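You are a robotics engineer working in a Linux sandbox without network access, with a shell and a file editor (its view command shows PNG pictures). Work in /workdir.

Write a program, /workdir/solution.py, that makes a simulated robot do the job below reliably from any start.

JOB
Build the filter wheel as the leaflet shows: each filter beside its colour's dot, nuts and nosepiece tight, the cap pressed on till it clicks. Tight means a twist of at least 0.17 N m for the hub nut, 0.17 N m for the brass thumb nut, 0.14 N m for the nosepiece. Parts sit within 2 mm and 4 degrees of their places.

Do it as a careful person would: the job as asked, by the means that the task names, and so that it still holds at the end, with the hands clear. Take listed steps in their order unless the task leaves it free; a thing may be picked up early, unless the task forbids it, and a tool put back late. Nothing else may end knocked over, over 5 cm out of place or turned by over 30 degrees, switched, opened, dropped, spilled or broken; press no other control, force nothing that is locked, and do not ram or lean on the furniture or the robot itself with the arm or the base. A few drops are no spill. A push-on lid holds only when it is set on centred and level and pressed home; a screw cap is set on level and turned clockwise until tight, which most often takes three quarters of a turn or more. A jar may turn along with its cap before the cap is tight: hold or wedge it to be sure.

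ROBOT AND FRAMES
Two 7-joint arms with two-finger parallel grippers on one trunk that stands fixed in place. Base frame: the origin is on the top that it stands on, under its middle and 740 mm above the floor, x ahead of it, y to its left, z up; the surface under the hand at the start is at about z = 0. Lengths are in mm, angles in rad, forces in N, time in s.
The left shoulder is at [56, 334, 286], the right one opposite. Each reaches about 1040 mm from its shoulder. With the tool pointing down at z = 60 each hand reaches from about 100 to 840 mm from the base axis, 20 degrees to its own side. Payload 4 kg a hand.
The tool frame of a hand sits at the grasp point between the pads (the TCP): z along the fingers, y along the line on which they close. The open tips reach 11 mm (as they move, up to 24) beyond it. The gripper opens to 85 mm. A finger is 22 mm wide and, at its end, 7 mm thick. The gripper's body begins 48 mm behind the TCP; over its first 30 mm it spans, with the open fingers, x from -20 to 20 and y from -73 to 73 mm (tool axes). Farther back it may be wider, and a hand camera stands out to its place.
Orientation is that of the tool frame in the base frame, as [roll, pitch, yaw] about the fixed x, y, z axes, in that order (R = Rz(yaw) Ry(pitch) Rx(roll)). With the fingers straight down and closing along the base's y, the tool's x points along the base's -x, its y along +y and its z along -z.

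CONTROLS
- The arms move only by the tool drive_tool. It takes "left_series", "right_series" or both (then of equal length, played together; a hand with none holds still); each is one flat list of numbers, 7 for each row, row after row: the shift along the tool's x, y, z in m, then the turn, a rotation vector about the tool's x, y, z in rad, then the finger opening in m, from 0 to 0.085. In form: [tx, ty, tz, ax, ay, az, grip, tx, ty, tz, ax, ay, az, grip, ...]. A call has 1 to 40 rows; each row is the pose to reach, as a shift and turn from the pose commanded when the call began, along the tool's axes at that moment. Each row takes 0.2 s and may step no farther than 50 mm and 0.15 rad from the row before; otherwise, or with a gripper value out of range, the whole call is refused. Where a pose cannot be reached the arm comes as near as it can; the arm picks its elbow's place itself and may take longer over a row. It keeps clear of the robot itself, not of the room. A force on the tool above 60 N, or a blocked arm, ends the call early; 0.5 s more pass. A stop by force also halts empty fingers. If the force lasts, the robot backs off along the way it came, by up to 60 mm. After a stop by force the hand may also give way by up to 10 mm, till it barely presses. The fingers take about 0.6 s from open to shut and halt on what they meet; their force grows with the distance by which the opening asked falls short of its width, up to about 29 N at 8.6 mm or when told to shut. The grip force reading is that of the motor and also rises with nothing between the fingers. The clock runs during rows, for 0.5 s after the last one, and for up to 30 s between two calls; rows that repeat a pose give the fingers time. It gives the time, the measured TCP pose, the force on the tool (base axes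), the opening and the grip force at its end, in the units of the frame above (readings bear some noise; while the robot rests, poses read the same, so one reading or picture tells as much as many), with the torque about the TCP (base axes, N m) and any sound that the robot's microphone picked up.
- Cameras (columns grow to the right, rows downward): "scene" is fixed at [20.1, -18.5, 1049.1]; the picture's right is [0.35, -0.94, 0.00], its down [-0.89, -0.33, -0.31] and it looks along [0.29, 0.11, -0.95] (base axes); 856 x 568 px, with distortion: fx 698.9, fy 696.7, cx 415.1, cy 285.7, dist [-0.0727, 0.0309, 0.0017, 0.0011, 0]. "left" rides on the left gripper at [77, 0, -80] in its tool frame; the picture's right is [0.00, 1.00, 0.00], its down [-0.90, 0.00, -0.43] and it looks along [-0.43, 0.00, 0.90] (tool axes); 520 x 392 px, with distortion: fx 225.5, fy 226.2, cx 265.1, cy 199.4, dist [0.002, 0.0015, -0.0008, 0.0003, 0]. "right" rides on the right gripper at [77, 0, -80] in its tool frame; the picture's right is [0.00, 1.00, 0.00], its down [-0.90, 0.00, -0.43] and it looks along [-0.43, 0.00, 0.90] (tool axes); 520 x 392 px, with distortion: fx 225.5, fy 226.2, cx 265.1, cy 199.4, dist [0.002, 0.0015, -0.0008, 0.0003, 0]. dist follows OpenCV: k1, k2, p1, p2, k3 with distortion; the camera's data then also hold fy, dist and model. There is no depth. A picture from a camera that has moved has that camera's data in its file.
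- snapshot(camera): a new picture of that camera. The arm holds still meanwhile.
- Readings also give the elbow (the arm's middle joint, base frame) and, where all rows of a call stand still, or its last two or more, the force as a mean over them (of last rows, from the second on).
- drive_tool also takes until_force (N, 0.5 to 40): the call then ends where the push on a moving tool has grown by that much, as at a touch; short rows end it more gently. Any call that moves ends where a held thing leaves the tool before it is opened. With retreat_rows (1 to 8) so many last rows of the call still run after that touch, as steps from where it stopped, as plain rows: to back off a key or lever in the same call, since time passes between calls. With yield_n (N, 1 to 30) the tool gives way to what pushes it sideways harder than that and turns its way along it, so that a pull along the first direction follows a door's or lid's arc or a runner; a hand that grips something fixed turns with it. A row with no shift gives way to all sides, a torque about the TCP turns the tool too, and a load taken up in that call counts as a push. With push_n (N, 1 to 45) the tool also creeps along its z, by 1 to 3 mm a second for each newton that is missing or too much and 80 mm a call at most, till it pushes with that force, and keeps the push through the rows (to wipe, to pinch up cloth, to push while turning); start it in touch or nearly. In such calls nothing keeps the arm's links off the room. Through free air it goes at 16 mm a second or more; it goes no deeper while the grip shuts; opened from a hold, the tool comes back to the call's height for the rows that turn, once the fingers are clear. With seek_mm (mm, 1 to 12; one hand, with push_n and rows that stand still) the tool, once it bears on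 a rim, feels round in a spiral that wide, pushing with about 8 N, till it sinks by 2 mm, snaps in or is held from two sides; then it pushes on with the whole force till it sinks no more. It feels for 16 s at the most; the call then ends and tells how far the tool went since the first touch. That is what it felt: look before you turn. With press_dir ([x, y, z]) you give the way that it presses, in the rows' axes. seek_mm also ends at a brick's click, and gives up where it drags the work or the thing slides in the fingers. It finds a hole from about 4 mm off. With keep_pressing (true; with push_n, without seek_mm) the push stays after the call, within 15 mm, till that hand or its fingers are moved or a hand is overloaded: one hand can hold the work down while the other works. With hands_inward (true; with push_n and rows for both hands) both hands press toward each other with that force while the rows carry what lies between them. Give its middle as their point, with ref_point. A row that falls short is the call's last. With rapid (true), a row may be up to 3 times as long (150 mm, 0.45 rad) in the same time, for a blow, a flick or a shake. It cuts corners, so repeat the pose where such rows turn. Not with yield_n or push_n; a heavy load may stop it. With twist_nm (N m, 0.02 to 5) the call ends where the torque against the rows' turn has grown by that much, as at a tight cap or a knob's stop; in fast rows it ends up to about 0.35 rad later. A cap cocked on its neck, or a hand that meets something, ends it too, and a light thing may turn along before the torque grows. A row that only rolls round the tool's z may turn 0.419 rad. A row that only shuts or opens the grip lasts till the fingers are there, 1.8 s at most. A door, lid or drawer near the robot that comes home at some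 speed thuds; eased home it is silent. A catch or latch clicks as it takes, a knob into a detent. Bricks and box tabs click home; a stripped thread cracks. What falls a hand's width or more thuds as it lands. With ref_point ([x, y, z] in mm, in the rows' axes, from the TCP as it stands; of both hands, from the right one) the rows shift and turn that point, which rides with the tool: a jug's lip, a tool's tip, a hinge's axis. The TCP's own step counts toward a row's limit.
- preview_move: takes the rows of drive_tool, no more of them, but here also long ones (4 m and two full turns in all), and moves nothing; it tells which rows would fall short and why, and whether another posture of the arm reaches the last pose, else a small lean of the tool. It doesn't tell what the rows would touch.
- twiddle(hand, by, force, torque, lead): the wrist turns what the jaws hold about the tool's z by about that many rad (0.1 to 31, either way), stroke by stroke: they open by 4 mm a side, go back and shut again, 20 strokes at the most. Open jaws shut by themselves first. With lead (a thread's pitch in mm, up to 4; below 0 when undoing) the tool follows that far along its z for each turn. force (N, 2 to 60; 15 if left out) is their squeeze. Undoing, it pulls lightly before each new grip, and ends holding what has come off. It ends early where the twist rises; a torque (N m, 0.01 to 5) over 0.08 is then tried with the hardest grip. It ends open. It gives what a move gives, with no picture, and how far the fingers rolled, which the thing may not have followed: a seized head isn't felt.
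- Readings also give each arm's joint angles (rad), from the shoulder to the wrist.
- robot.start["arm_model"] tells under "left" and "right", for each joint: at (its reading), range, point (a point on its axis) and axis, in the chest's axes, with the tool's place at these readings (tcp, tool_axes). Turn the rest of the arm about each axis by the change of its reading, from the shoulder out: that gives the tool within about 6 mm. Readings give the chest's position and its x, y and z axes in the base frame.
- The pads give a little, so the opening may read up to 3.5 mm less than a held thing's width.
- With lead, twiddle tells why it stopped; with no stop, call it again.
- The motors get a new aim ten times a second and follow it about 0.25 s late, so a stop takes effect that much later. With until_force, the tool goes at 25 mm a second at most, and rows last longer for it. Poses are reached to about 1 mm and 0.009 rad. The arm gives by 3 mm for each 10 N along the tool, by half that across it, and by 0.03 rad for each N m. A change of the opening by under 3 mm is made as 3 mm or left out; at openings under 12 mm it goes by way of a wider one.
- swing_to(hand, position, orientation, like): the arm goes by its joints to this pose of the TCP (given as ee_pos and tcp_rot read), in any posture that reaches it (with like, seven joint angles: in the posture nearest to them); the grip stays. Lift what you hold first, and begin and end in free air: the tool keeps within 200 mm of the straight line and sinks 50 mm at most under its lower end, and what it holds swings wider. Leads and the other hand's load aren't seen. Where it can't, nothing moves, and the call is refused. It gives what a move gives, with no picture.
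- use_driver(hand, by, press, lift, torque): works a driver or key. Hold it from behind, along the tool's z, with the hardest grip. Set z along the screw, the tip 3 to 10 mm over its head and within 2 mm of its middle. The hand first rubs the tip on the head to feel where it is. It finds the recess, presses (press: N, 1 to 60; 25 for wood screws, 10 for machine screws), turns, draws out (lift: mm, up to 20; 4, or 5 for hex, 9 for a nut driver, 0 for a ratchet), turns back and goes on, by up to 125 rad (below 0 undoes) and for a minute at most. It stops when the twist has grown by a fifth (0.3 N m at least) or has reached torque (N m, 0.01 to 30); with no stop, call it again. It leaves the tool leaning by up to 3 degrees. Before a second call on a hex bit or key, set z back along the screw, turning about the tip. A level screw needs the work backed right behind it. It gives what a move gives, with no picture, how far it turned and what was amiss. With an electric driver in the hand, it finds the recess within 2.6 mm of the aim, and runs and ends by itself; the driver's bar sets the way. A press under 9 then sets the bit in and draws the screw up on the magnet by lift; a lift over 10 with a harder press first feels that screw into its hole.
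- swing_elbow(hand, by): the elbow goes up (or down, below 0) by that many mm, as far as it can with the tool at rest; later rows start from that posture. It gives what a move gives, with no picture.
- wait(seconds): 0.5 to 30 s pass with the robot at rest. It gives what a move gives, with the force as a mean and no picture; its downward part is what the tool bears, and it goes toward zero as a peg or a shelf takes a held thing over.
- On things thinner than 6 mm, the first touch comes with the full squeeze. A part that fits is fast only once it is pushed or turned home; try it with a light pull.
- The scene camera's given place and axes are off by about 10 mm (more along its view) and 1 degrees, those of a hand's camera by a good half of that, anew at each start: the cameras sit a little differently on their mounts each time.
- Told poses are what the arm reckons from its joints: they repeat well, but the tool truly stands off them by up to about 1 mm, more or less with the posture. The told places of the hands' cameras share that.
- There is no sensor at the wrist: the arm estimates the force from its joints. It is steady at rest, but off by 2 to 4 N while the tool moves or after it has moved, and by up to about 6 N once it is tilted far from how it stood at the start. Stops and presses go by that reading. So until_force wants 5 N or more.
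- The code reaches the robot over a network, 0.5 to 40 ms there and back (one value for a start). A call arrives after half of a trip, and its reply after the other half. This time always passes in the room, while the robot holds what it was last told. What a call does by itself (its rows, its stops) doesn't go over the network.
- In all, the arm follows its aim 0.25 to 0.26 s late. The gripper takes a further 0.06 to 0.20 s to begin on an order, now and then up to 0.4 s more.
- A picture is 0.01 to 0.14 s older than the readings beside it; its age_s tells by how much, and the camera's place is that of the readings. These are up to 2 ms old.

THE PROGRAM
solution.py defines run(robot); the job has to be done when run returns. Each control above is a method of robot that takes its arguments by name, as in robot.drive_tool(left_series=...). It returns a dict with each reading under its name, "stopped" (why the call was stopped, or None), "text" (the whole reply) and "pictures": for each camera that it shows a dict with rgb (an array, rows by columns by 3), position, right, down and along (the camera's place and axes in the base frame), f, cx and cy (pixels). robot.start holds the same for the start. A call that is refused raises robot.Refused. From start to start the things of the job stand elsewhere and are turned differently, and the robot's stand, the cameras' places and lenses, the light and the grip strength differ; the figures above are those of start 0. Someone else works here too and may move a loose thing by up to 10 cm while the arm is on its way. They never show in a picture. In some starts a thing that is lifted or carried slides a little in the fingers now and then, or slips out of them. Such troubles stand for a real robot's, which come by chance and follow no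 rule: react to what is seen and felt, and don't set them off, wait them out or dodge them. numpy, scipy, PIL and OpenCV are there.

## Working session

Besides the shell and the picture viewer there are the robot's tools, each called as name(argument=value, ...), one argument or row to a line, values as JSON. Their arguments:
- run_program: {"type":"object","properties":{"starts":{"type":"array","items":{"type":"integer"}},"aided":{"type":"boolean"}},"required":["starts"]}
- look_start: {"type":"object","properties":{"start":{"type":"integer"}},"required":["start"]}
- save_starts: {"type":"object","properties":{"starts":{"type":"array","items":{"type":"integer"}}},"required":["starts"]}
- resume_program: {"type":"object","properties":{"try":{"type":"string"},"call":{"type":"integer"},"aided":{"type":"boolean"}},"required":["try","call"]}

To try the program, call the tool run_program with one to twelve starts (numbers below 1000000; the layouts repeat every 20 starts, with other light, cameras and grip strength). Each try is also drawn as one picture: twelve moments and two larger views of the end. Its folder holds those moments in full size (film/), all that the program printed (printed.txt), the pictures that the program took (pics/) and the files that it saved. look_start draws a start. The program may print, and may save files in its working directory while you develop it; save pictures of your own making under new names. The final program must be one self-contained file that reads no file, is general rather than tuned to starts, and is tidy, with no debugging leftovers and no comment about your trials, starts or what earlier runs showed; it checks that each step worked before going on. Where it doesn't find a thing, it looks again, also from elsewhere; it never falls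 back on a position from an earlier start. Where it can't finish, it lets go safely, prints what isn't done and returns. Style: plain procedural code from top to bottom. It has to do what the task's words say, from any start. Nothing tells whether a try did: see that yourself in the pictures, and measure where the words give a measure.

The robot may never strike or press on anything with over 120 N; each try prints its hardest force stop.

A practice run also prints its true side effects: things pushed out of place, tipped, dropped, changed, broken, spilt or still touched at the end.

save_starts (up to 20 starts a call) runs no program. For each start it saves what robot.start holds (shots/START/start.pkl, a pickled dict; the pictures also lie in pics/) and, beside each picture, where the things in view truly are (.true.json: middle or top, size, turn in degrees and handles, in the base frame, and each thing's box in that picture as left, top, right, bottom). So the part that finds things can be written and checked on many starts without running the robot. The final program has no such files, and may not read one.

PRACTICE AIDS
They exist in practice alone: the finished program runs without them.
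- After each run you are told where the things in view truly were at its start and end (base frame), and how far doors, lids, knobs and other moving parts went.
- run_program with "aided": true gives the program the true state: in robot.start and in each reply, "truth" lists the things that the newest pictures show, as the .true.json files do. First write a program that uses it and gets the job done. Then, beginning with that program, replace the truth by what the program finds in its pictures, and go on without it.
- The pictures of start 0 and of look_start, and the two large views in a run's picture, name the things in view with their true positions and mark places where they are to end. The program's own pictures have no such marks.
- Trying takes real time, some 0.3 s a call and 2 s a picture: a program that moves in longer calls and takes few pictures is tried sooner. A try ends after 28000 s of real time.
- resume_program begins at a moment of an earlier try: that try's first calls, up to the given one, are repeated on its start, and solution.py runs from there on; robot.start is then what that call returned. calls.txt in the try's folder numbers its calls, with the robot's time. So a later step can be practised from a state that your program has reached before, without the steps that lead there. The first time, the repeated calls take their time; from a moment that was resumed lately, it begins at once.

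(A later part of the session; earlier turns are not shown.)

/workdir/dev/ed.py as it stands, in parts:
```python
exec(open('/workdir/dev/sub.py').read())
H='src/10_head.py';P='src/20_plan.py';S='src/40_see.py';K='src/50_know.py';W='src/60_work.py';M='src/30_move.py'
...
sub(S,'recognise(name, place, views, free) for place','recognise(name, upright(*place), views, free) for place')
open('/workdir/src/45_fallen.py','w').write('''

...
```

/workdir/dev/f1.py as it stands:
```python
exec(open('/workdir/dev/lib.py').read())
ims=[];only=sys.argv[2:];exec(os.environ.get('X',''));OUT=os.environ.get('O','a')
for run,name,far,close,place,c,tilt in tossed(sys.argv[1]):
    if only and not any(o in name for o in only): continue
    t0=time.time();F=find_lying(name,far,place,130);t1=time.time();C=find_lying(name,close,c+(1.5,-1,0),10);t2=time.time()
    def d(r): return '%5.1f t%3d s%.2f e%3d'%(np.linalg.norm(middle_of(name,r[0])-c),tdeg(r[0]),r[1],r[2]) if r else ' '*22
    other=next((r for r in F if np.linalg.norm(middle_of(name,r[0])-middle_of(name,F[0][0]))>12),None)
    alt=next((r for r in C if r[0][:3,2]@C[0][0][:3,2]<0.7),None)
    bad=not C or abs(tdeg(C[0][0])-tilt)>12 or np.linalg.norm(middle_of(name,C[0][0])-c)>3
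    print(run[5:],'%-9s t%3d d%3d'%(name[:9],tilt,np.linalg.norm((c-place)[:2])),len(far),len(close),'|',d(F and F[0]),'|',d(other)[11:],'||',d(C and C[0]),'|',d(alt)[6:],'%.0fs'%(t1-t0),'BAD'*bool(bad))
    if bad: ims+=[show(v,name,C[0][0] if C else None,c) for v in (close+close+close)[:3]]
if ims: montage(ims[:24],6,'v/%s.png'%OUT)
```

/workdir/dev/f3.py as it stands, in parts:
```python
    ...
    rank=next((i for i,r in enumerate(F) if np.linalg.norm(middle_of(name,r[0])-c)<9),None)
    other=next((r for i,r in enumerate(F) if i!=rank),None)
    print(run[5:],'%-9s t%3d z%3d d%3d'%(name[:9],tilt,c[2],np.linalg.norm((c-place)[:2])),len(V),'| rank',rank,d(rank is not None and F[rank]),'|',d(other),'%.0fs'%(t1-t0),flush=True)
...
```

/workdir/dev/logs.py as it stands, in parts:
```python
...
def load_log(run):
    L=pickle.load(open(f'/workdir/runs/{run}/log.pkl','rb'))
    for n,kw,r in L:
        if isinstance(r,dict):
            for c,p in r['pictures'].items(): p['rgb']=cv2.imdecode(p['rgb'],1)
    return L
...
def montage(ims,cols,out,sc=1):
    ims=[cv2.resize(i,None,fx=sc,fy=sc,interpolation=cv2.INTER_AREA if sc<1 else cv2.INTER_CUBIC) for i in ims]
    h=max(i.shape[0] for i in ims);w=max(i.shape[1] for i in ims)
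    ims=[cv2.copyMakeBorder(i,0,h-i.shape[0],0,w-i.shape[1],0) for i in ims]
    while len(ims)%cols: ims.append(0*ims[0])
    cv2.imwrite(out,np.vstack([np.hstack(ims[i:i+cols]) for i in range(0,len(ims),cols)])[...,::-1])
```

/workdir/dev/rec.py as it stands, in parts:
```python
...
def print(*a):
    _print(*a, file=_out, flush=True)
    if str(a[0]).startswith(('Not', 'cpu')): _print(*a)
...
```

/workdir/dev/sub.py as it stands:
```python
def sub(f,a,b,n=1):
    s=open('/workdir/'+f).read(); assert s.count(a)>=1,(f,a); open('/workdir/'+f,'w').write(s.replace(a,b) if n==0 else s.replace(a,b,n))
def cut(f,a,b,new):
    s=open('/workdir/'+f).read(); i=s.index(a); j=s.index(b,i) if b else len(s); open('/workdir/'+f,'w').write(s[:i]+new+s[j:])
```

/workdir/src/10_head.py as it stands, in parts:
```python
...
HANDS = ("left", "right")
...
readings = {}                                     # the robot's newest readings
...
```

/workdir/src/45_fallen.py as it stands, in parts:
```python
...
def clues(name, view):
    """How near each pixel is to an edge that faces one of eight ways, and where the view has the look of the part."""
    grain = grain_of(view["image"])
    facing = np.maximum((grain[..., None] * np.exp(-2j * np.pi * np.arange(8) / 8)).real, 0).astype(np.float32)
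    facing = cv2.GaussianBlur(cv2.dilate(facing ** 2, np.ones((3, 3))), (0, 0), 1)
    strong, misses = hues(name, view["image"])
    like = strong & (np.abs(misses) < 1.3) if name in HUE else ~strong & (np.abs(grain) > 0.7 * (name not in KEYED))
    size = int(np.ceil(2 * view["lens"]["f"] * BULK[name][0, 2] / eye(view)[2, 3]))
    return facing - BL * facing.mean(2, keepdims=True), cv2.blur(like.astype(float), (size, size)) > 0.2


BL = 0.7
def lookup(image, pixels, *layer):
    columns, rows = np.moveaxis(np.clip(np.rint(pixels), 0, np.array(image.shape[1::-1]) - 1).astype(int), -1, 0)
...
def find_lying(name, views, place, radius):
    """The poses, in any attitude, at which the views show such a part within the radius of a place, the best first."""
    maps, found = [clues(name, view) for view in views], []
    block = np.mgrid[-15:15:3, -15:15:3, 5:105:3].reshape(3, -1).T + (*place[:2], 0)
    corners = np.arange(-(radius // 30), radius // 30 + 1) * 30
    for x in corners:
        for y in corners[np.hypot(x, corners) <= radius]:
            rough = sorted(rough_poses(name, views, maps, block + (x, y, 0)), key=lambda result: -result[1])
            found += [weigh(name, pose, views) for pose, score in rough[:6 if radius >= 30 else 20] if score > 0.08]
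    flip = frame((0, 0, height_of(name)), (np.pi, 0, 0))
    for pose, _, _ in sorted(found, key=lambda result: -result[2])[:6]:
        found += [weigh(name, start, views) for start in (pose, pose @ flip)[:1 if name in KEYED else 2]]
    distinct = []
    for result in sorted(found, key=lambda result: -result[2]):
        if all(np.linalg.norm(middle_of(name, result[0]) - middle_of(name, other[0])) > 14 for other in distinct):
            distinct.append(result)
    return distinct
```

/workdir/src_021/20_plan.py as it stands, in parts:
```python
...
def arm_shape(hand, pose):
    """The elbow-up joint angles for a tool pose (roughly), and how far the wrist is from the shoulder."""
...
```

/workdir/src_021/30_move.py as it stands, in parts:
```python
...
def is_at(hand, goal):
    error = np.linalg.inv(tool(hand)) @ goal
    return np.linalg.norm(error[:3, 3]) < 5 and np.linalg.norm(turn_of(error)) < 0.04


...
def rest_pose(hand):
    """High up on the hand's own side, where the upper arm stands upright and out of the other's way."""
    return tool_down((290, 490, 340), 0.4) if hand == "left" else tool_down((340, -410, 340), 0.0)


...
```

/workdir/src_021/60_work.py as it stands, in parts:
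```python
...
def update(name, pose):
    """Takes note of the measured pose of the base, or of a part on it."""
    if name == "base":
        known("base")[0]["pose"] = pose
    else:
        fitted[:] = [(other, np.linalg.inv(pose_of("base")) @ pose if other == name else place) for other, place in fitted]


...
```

```bash
cd /workdir && python3 - <<'E'
exec(open('dev/sub.py').read())
sub('src/45_fallen.py','return facing - BL * facing.mean(2, keepdims=True), cv2','return facing, cv2')
sub('src/45_fallen.py','BL = 0.7\n','')
sub('src/45_fallen.py','if score > 0.08]','if score > 0.2]')
sub('dev/f1.py',"F=find_lying(name,far,place,130)","F=[]")
cut('dev/f1.py',"    other=next","    bad=","    other=None;alt=None\n")
E
export OMP_NUM_THREADS=1 OPENBLAS_NUM_THREADS=1
(O=c python3 dev/f3.py 021 1 0 > v/c.txt 2>&1; O=a python3 dev/f3.py 018 2 0 > v/a.txt 2>&1) &  (O=b timeout 560 python3 dev/f3.py 018 2 1 > v/b.txt 2>&1; O=d python3 dev/f1.py 021 > v/d.txt 2>&1); wait; cat v/c.txt; echo; cat v/a.txt v/b.txt | sort -k2,2; grep BAD v/d.txt; awk -F'\\|\\|' '{print substr($1,4,14), $2}' v/d.txt | cut -c1-40 | sort | awk '{printf "%s  ;", $0; if (NR%3==0) print ""}'
```

```text
77 nosepiece t 94 z 17 d 36 3 | rank 0   2.0 t 93 s0.46 e 34 | 105.4 t  1 s0.50 e 27 12s
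77 purple fi t 66 z 14 d 14 3 | rank 0   0.8 t 67 s0.68 e 86 |  17.7 t 90 s0.38 e  4 3s
78 nosepiece t 94 z 17 d 46 2 | rank 0   1.0 t 93 s0.66 e 85 |  17.3 t 91 s0.45 e 28 6s
79 nosepiece t 94 z 17 d 37 3 | rank 0   1.1 t 93 s0.51 e 64 |  74.6 t  1 s0.49 e 27 9s
79 thumb nut t 90 z 11 d  9 3 | rank 0   6.5 t 63 s0.42 e 12 |                        2s
80 blue filt t 90 z 14 d 14 2 | rank 0   7.8 t  3 s0.48 e 16 |  11.5 t 95 s0.26 e-81 2s
81 hub nut   t 90 z 11 d  8 3 | rank 0   1.5 t 85 s0.60 e 57 |  86.0 t158 s0.50 e 37 10s
81 nosepiece t 94 z 17 d 36 3 | rank 0   1.0 t 92 s0.60 e 99 | 127.1 t  3 s0.54 e 38 9s
82 nosepiece t 94 z 17 d 32 3 | rank 0   2.1 t 93 s0.56 e 82 |  96.1 t 25 s0.62 e 23 11s
83 nosepiece t 94 z 17 d 42 3 | rank 0   1.0 t 92 s0.46 e 42 | 103.5 t 87 s0.30 e-21 11s

60 cap       t  0 z  7 d 11 3 | rank 0   3.0 t  2 s0.81 e 40 | 113.5 t 86 s0.34 e -1 5s
60 cap       t180 z  7 d 71 3 | rank 0   0.4 t177 s0.92 e130 | 128.5 t 59 s0.36 e  1 6s
63 cap       t 37 z 17 d  9 3 | rank 0   0.6 t 39 s0.93 e 92 | 107.9 t 65 s0.32 e -1 6s
59 carousel  t 15 z 23 d 26 3 | rank 0   0.7 t 14 s0.77 e113 |  39.8 t 17 s0.52 e 38 74s
61 carousel  t 14 z 23 d  2 3 | rank None                        |  41.0 t 11 s0.51 e 26 45s
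53 cover     t 25 z 48 d 48 3 | rank 0   0.8 t 23 s0.74 e 42 |  24.3 t 37 s0.25 e-21 40s
57 keeper    t 12 z 18 d 41 3 | rank 0   0.8 t 11 s0.65 e 76 |  86.2 t 26 s0.53 e 28 66s
58 keeper    t 21 z 26 d 15 3 | rank 0   0.4 t 20 s0.59 e 62 |  65.5 t 30 s0.53 e 24 65s
54 nosepiece t  0 z 87 d 34 3 | rank 1   3.2 t  3 s0.50 e 53 |  60.4 t174 s0.60 e 78 5s
60 nosepiece t  0 z 20 d 21 3 | rank 0   1.1 t  3 s0.73 e145 |  17.3 t  0 s0.34 e -4 7s
62 nosepiece t 94 z 17 d104 3 | rank 0   1.9 t 93 s0.62 e109 | 163.9 t149 s0.53 e 42 8s
63 nosepiece t  0 z 20 d  1 3 | rank 0   0.6 t  2 s0.64 e112 |  65.6 t169 s0.55 e 46 5s
56 orange fi t180 z  8 d  6 3 | rank 0   1.4 t179 s0.82 e164 |                        3s
54 purple fi t  0 z  8 d 47 3 | rank 0   1.7 t  3 s0.75 e 86 |                        3s
56 purple fi t  0 z  8 d 21 3 | rank 0   1.6 t177 s0.59 e 88 |                        3s
56 purple fi t  2 z 49 d 32 3 | rank 0   1.9 t  0 s0.80 e109 |  27.2 t 62 s0.38 e  3 4s
55 red filte t  7 z 30 d  1 3 | rank 0   1.4 t 10 s0.84 e113 |  16.8 t125 s0.53 e 42 4s
56 red filte t  2 z 33 d  0 3 | rank 0   3.5 t  3 s0.79 e106 |  17.0 t127 s0.46 e 26 4s
52 thumb nut t180 z 52 d 30 3 | rank 0   0.8 t177 s0.82 e151 |                        3s
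54 thumb nut t  0 z 52 d 41 3 | rank 0   1.7 t  2 s0.83 e 94 |                        3s
62 thumb nut t  0 z 52 d  9 3 | rank 0   1.8 t  4 s0.78 e 81 | 113.2 t 91 s0.39 e  6 5s
63 thumb nut t  0 z  6 d 27 3 | rank 1   0.2 t  4 s0.69 e 64 |  72.9 t  3 s0.73 e 72 4s
63 thumb nut t  0 z  6 d 52 3 | rank 0   1.5 t  0 s0.81 e 89 |                        3s
63 thumb nut t  0 z 73 d 10 3 | rank 1   1.3 t  1 s0.82 e 89 |  77.8 t  1 s0.90 e105 5s
56 yellow fi t  0 z 26 d  9 3 | rank 0   1.0 t  2 s0.89 e130 |  24.3 t 91 s0.44 e  8 4s
blue filt t  0    0.6 t  1 s0.81 e117 |   ;blue filt t  0    0.9 t  0 s0.82 e122 |   ;blue filt t 90    0.9 t 88 s0.63 e 57 |   ;
cap       t  0    1.0 t  2 s0.93 e 84 |   ;cap       t  0    1.4 t  2 s0.89 e 82 |   ;cap       t180    0.2 t179 s0.89 e132 |   ;
cap       t180    0.8 t179 s0.94 e147 |   ;cap       t180    1.0 t179 s0.90 e136 |   ;cap       t180    1.6 t179 s0.96 e150 |   ;
cap       t180    1.8 t178 s0.88 e118 |   ;green fil t  0    0.9 t  2 s0.73 e 98 |   ;green fil t  0    1.7 t  2 s0.76 e107 |   ;
hub nut   t  0    1.0 t  5 s0.67 e 59 |   ;hub nut   t  0    1.4 t  6 s0.73 e 68 |   ;hub nut   t  0    1.5 t  1 s0.69 e 65 |   ;
hub nut   t  0    1.7 t  1 s0.63 e 53 |   ;hub nut   t  0    1.8 t  1 s0.69 e 64 |   ;hub nut   t  0    2.4 t  3 s0.67 e 59 |   ;
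hub nut   t 90    1.0 t 89 s0.69 e 78 |   ;hub nut   t180    0.4 t176 s0.79 e140 |   ;hub nut   t180    1.0 t176 s0.64 e 96 |   ;
nosepiece t  0    0.2 t  0 s0.63 e112 |   ;nosepiece t  0    1.2 t  1 s0.67 e128 |   ;nosepiece t 94    0.6 t 95 s0.43 e 30 |   ;
nosepiece t 94    1.1 t 94 s0.50 e 57 |   ;nosepiece t 94    1.1 t 94 s0.68 e 88 |   ;nosepiece t 94    1.4 t 93 s0.64 e104 |   ;
nosepiece t 94    1.7 t 95 s0.44 e 27 |   ;nosepiece t 94    1.8 t 94 s0.61 e 98 |   ;orange fi t  0    0.4 t  0 s0.89 e139 |   ;
orange fi t  0    0.5 t  0 s0.88 e138 |   ;orange fi t  0    0.8 t  3 s0.91 e128 |   ;purple fi t  0    0.6 t  3 s0.73 e 96 |   ;
purple fi t  0    1.4 t  2 s0.70 e 89 |   ;purple fi t 66    1.3 t 70 s0.60 e 65 |   ;red filte t  0    0.6 t  1 s0.76 e106 |   ;
red filte t  0    1.0 t  2 s0.86 e 86 |   ;red filte t  0    2.3 t  3 s0.71 e 93 |   ;red filte t180    0.2 t179 s0.73 e139 |   ;
thumb nut t  0    0.7 t  2 s0.82 e 91 |   ;thumb nut t  0    0.8 t  3 s0.73 e 73 |   ;thumb nut t  0    1.2 t  3 s0.80 e 87 |   ;
thumb nut t  0    1.3 t  2 s0.81 e 87 |   ;thumb nut t  0    1.4 t  2 s0.70 e 57 |   ;thumb nut t  0    1.4 t  2 s0.79 e 85 |   ;
thumb nut t  0    1.7 t  3 s0.81 e 89 |   ;thumb nut t 90    1.0 t 89 s0.71 e 84 |   ;thumb nut t180    0.3 t176 s0.70 e116 |   ;
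thumb nut t180    0.7 t179 s0.80 e149 |   ;thumb nut t180    0.9 t178 s0.78 e141 |   ;thumb nut t180    1.9 t177 s0.81 e153 |   ;
yellow fi t  0    0.5 t  2 s0.90 e142 |   ;yellow fi t  0    0.7 t  0 s0.83 e124 |   ;
```

```bash
cd /workdir && cat dev/tw.py dev/ev.py dev/fin.py; python3 dev/tw.py 019 | cut -c1-220 | head -70
```

```text
import glob,re,sys,os
for d in sorted(glob.glob('/workdir/runs/%s*'%sys.argv[1])):
    out=[];g=''
    for l in open(d+'/debug.txt'):
        m=re.match(r'\[\d+\]  shut (hub nut|thumb nut|nosepiece) ([\d.]+) ([\d.]+)',l)
        if m: g=m.group(3);nm=m.group(1)[0];new=True
        m=re.search(r'twiddle t=\S+ fingers rolled: ([\d.]+) \| strokes: (\d+)(.*)',l)
        if m:
            if new: out.append('\n   '+nm+':');new=False
            out.append('.' if m.group(1)=='6.283' and m.group(2)=='3' else ' %.1f/%s%s'%(float(m.group(1)),m.group(2),'T' if 'rose' in m.group(3) else '?' if m.group(3) else ''))
    print(os.path.basename(d)[4:],'grip',g,''.join(out).replace('\n  ',' |'))
import sys,re,glob,os
for d in sorted(glob.glob(f'/workdir/runs/{sys.argv[1]}*')):
    f=d+'/debug.txt' if os.path.exists(d+'/debug.txt') else d+'/printed.txt'
    print('==',os.path.basename(d));cur='';started=False
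    for l in open(f):
        l=l.rstrip().replace('; the commanded pose is now the measured one','')
        if '=====' in l: cur=l[:60];started=True;continue
        v=[float(x) for x in re.findall(r'-?\d+\.?\d*',l.split(']',1)[-1])] if l.startswith('[') else []
        odd=any(k in l for k in ('AMISS','SLIPPED','lost','REFUSED','reach','heard','down 1','down 2','down 3','Not done','Traceback','Error','blocked','left the tool','!!')) and 'heard: snap' not in l
        odd|=started and ' found ' in l
        if 'in hand' in l: odd|=max(abs(v[0]),abs(v[1]))>0.7 or abs(v[5])>0.5
        if 'placed' in l: odd|=(v[0]**2+v[1]**2)**.5>1.5 or v[6]<0.3
        if 'stopped' in l and ': force' not in l and 'twist at the wrist' not in l: odd=True
        if odd:
            if cur: print(cur);cur=''
            print('    ',l[:230])
import sys,pickle,glob,os,numpy as np
# last true pose of each part, against its place
ANG={"red": -90, "orange": -30, "yellow": 30,"green": 90, "blue": 150, "purple": 210}
for d in sorted(glob.glob(f'/workdir/runs/{sys.argv[1]}*')):
    L=pickle.load(open(d+'/log.pkl','rb'));last={}
    for i,(n,kw,r) in enumerate(L):
        if isinstance(r,dict):
            for th in r.get('truth') or []: last[th['name']]=(i,th)
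    if not last: continue
    b=last['drive base'][1];out=[]
    for k,(i,th) in last.items():
        if k in('drive base','filter wheel leaflet','brass thumb nut'): continue
        a=np.radians(b['yaw']);R=np.array([[np.cos(a),np.sin(a)],[-np.sin(a),np.cos(a)]])
        p=R@(np.array(th['centre'][:2])-b['centre'][:2]);w=k.split()[0];extra=''
        if k.endswith(' filter'):
            q=np.radians(ANG[w]);p=np.array([[np.cos(q),np.sin(q)],[-np.sin(q),np.cos(q)]])@p-(40,0)
        elif 'nose' in k or 'cap' in k: p=p-(0,-40)
        elif 'nut' not in k: extra=' yaw%+d'%((th['yaw']-b['yaw']+180)%360-180)
        out.append('%s@%d(%.1f,%.1f) z%d t%d%s'%(k.split()[-1 if 'filter' not in k.split()[-1] else 0],i,*p,th['centre'][2],th['tilt'],extra))
    print(os.path.basename(d),'; '.join(out))
start64 grip 34.2  | h:...... 0.2/2T 0.5/2T | t:...... 0.2/2T 0.0/2T | t:. 6.3/4 6.3/4 6.3/4 6.3/4 5.7/5T 0.0/2T | n: 6.3/4 6.3/4 5.8/5T 0.0/2T
start65 grip 44.5  | h:...... 0.2/2T 0.0/2T | t: 6.3/4 6.3/4 6.3/4 6.3/4 6.3/4 6.3/4 0.2/2T 0.0/2T | t:...... 0.4/2T 0.0/2T | n:.. 5.7/4T 0.0/2T
start66 grip 44.5  | h:...... 0.3/2T 0.0/2T | t: 6.3/4 6.3/4 6.3/4 6.3/4 6.3/4 6.3/4 0.4/2T 0.0/2T | t: 6.3/4 6.3/4 6.3/4 6.3/4 6.3/4 6.3/4 0.2/2T 0.0/2T | n:.. 5.7/4T 0.0/2T
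start67 grip 42.6  | h:...... 0.2/2T 1.0/4T | t:...... 0.5/2T 0.0/2T | t:..... 5.6/4T 0.0/2T | n:.. 5.6/4T 0.0/2T
start68 grip 21.8  | h:...... 6.3/4 6.3/6 4.6/5T 6.3/5 6.3/6 0.0/2T 0.4/2T | t:. 6.3/4 6.3/4 6.3/4 6.3/4 6.3/4 6.3/4 6.3/4 6.3/6 0.4/2T 0.4/2T | t:. 6.3/4 6.3/4 6.3/4 6.3/4 6.3/4 6.3/4 6.3/6 6.3/4. 6.3/4 1.1/4T 0.5/3T | 
start69 grip 33.7  | h:...... 0.2/2T 0.0/2T | t:...... 0.2/2T 2.8/5T 0.0/2T | t:...... 0.0/2T 0.0/2T | n: 6.3/4 6.3/4 6.3/4 0.0/2T 0.0/2T
start70 grip 39.3  | h:...... 0.0/2T 0.1/2T | t: 6.3/4 6.3/4 6.3/4 6.3/4 6.3/4 6.3/4 0.6/2T 0.0/2T | t: 6.3/4 6.3/4 6.3/4 6.3/4 6.3/4 6.3/4 0.0/2T 0.0/2T | n:.. 5.6/4T 0.0/2T
start71 grip 28.7  | h:...... 0.0/2T 1.1/3T | t:...... 2.0/4T 6.3/7 6.3/6 6.3/6 0.2/2T 6.3/5 0.5/2T 0.4/2T | t:...... 6.3/5 0.2/2T 0.0/2T | n:... 0.0/2T 0.0/2T
start72 grip 44.4  | h:...... 0.3/2T 0.0/2T | t:......
start73 grip 29.5  | h:...... 0.0/2T 6.3/5 0.4/2T 6.3/4 6.3/5 6.3/8 6.3/6 2.6/4T 3.1/4T 0.0/2T | t:...... 0.6/2T 0.0/2T | t:...... 0.3/2T 5.0/7 0.0/0? 0.0/0? 0.0/0? 0.0/0?
start74 grip 24.7  | h:...... 6.3/7 6.3/4 6.3/4 6.3/8 6.3/6 0.2/2T 6.3/8 0.3/2T 4.0/4T 0.5/2T | t:....... 6.3/5 6.3/5 6.3/6 0.0/2T 4.2/5T 5.5/4T 3.7/5T 0.5/2T
start75 grip 24.8  | h:...... 4.7/7 6.3/8 6.3/4 0.2/2T 6.3/5 5.3/9T 4.9/5T 0.4/2T | t:. 6.3/4 6.3/4 6.3/4 6.3/4 6.3/4 6.3/8. 5.5/7 0.0/2T 6.3/6 2.3/4T 1.9/5T 3.0/5T 0.5/2T | t: 6.3/4 6.3/4 6.3/4 6.3/4 6.3/4 6.3/4 6.3/6 6
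```

```bash
cd /workdir && grep -n -A26 "===== hub nut" runs/019_start73/debug.txt | cut -c1-330 | tail -22; ls runs/019_start73; grep -i "twiddle" runs/019_start73/debug.txt | grep "#" | cut -d'|' -f2- | sed 's/[0-9.]\+/N/g' | sort | uniq -c
```

```text
159-[259]  ref1 base [336.55  83.59   0.     0.     0.   -83.64] 0.87
160-[259]    in hand [ 0.1   0.12  0.    0.    0.   -0.  ] 0.62 21.8
161-[261]    z base [336.55  83.8   -0.78] 0.0
162-[261]  ref2 base [336.56  83.79  -0.39   0.     0.   -83.61] 0.92
163-[261]    in hand [-0.04 -0.06  0.   -0.    0.    0.  ] 0.6 21.8
164-[265]    lined up 3 [-0.25 -0.16 12.09 -0.    0.16 89.62]
165-   #266 drive_tool t=423.5 stopped in row 9 (right hand): force
166-[266]  down 0 [-0.43  0.06  6.19 -0.    0.16 89.62] [0.6, 0.2, 1.0]
167-   #267 twiddle t=446.8 fingers rolled: 6.283 | strokes: 3
168-[267]  twiddled [ -0.52   0.38   5.69  -0.21   0.11 -90.57] 5.34 0 0.09
169-   #269 twiddle t=481.0 fingers rolled: 6.283 | strokes: 3
170-[269]  twiddled [  0.19  -0.14   4.29  -0.29   0.03 -90.8 ] 4.49 0 0.09
171-   #271 twiddle t=515.8 fingers rolled: 6.283 | strokes: 3
172-[271]  twiddled [ -0.75   0.41   3.59  -0.05   0.11 -90.97] 3.64 0 0.09
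173-   #273 twiddle t=550.4 fingers rolled: 6.283 | strokes: 3
174-[273]  twiddled [  0.03  -0.07   3.19  -0.45  -0.05 -90.86] 2.79 0 0.09
175-   #275 twiddle t=584.3 fingers rolled: 6.283 | strokes: 3
176-[275]  twiddled [ -0.34   0.38   2.49  -0.25   0.15 -90.97] 1.94 0 0.09
177-   #277 twiddle t=618.5 fingers rolled: 6.283 | strokes: 3
178-[277]  twiddled [ -0.14   0.37   1.79  -0.05  -0.05 -90.86] 1.09 0 0.09
179-   #279 twiddle t=642.2 fingers rolled: 0.035 | strokes: 2 | stopped: the twist at the wrist rose to the torque asked for
180-[279]  twiddled [ 0.04 -0.42 -0.01 -0.29  0.19 77.3 ] 1.08 1 0.09
calls.txt
debug.txt
film
film.png
log.pkl
pics
printed.txt
solution.py
states.pkl
     24  strokes: N
      1  strokes: N | stopped: the grip shut on nothing
      3  strokes: N | stopped: the jaws are shut, and hold nothing
      8  strokes: N | stopped: the twist at the wrist rose to the torque asked for
```

```bash
cd /workdir && cat > dev/f2.py <<'E'
exec(open('/workdir/dev/lib.py').read())
for run in ('019_start64','019_start73','021_start77','021_start80','021_start82'):
    L=load_log(run);D={h:[] for h in HANDS}
    for n,kw,r in L:
        if isinstance(r,dict) and n!='snapshot':
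            readings.update(r)
            for h in HANDS:
                if is_at(h,rest_pose(h)): D[h].append(np.array(r[h+'_joint angles'])-arm_shape(h,rest_pose(h))[0])
    for h in HANDS: print(run,h,np.min(D[h],0),np.max(D[h],0))
print(L[0][2]['arm_model']['left'] if 0 else [ (j['range']) for j in L[0][2]['arm_model']['left']['joints']] if 'joints' in L[0][2]['arm_model']['left'] else L[0][2]['arm_model']['left'].keys())
ims=[cv2.imread(f'/workdir/shots/{s}/pics/000_scene.png')[...,::-1] for s in (1,4,7,10,13,16) ] if os.path.exists('/workdir/shots/1/pics/000_scene.png') else print(glob.glob('/workdir/shots/1/*'),glob.glob('/workdir/shots/1/*/*'))
if ims: montage([cv2.resize(np.ascontiguousarray(i),(514,341),interpolation=cv2.INTER_AREA) for i in ims],3,'v/a.png')
E
python3 dev/f2.py
```

```text
019_start64 left [-0.01 -0.13  0.01 -0.01  0.    0.   -0.22] [1.19 0.   1.01 0.02 0.18 0.03 0.02]
019_start64 right [-0.21 -0.09 -0.18 -0.01 -0.01 -0.01 -0.13] [1.12 0.   1.01 0.02 0.12 0.01 0.03]
019_start73 left [-0.1  -0.13 -0.07 -0.01 -0.01  0.   -0.22] [1.21 0.   1.03 0.02 0.18 0.02 0.03]
019_start73 right [ 0.13 -0.09  0.14 -0.    0.01 -0.   -0.12] [ 1.05 -0.    0.97  0.02  0.11  0.01  0.02]
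021_start77 left [-1.72 -0.09 -2.03 -0.03 -0.   -2.79 -2.99] [1.05 0.76 0.92 0.02 3.06 0.27 0.02]
021_start77 right [-2.34 -0.32 -2.28 -0.03 -2.84 -2.85 -0.13] [1.6  0.19 1.23 0.02 0.14 0.01 2.76]
021_start80 left [-1.68 -0.28 -1.19 -0.04 -0.   -2.87 -2.99] [1.34 0.01 1.08 0.02 3.06 0.03 0.02]
021_start80 right [-1.54 -0.04 -1.4  -0.04 -0.01 -2.79 -2.98] [0.75 0.01 0.73 0.02 3.06 0.01 0.04]
021_start82 left [-2.16 -0.16 -2.16 -0.03 -0.22 -0.   -0.89] [0.8  0.78 0.73 0.02 0.62 0.29 0.37]
021_start82 right [-1.77 -0.3  -1.33 -0.03 -0.02 -2.87 -2.99] [0.55 0.01 0.54 0.01 3.07 0.01 0.05]
dict_keys(['at', 'range', 'point', 'axis', 'slides', 'tcp', 'tool_axes'])
```

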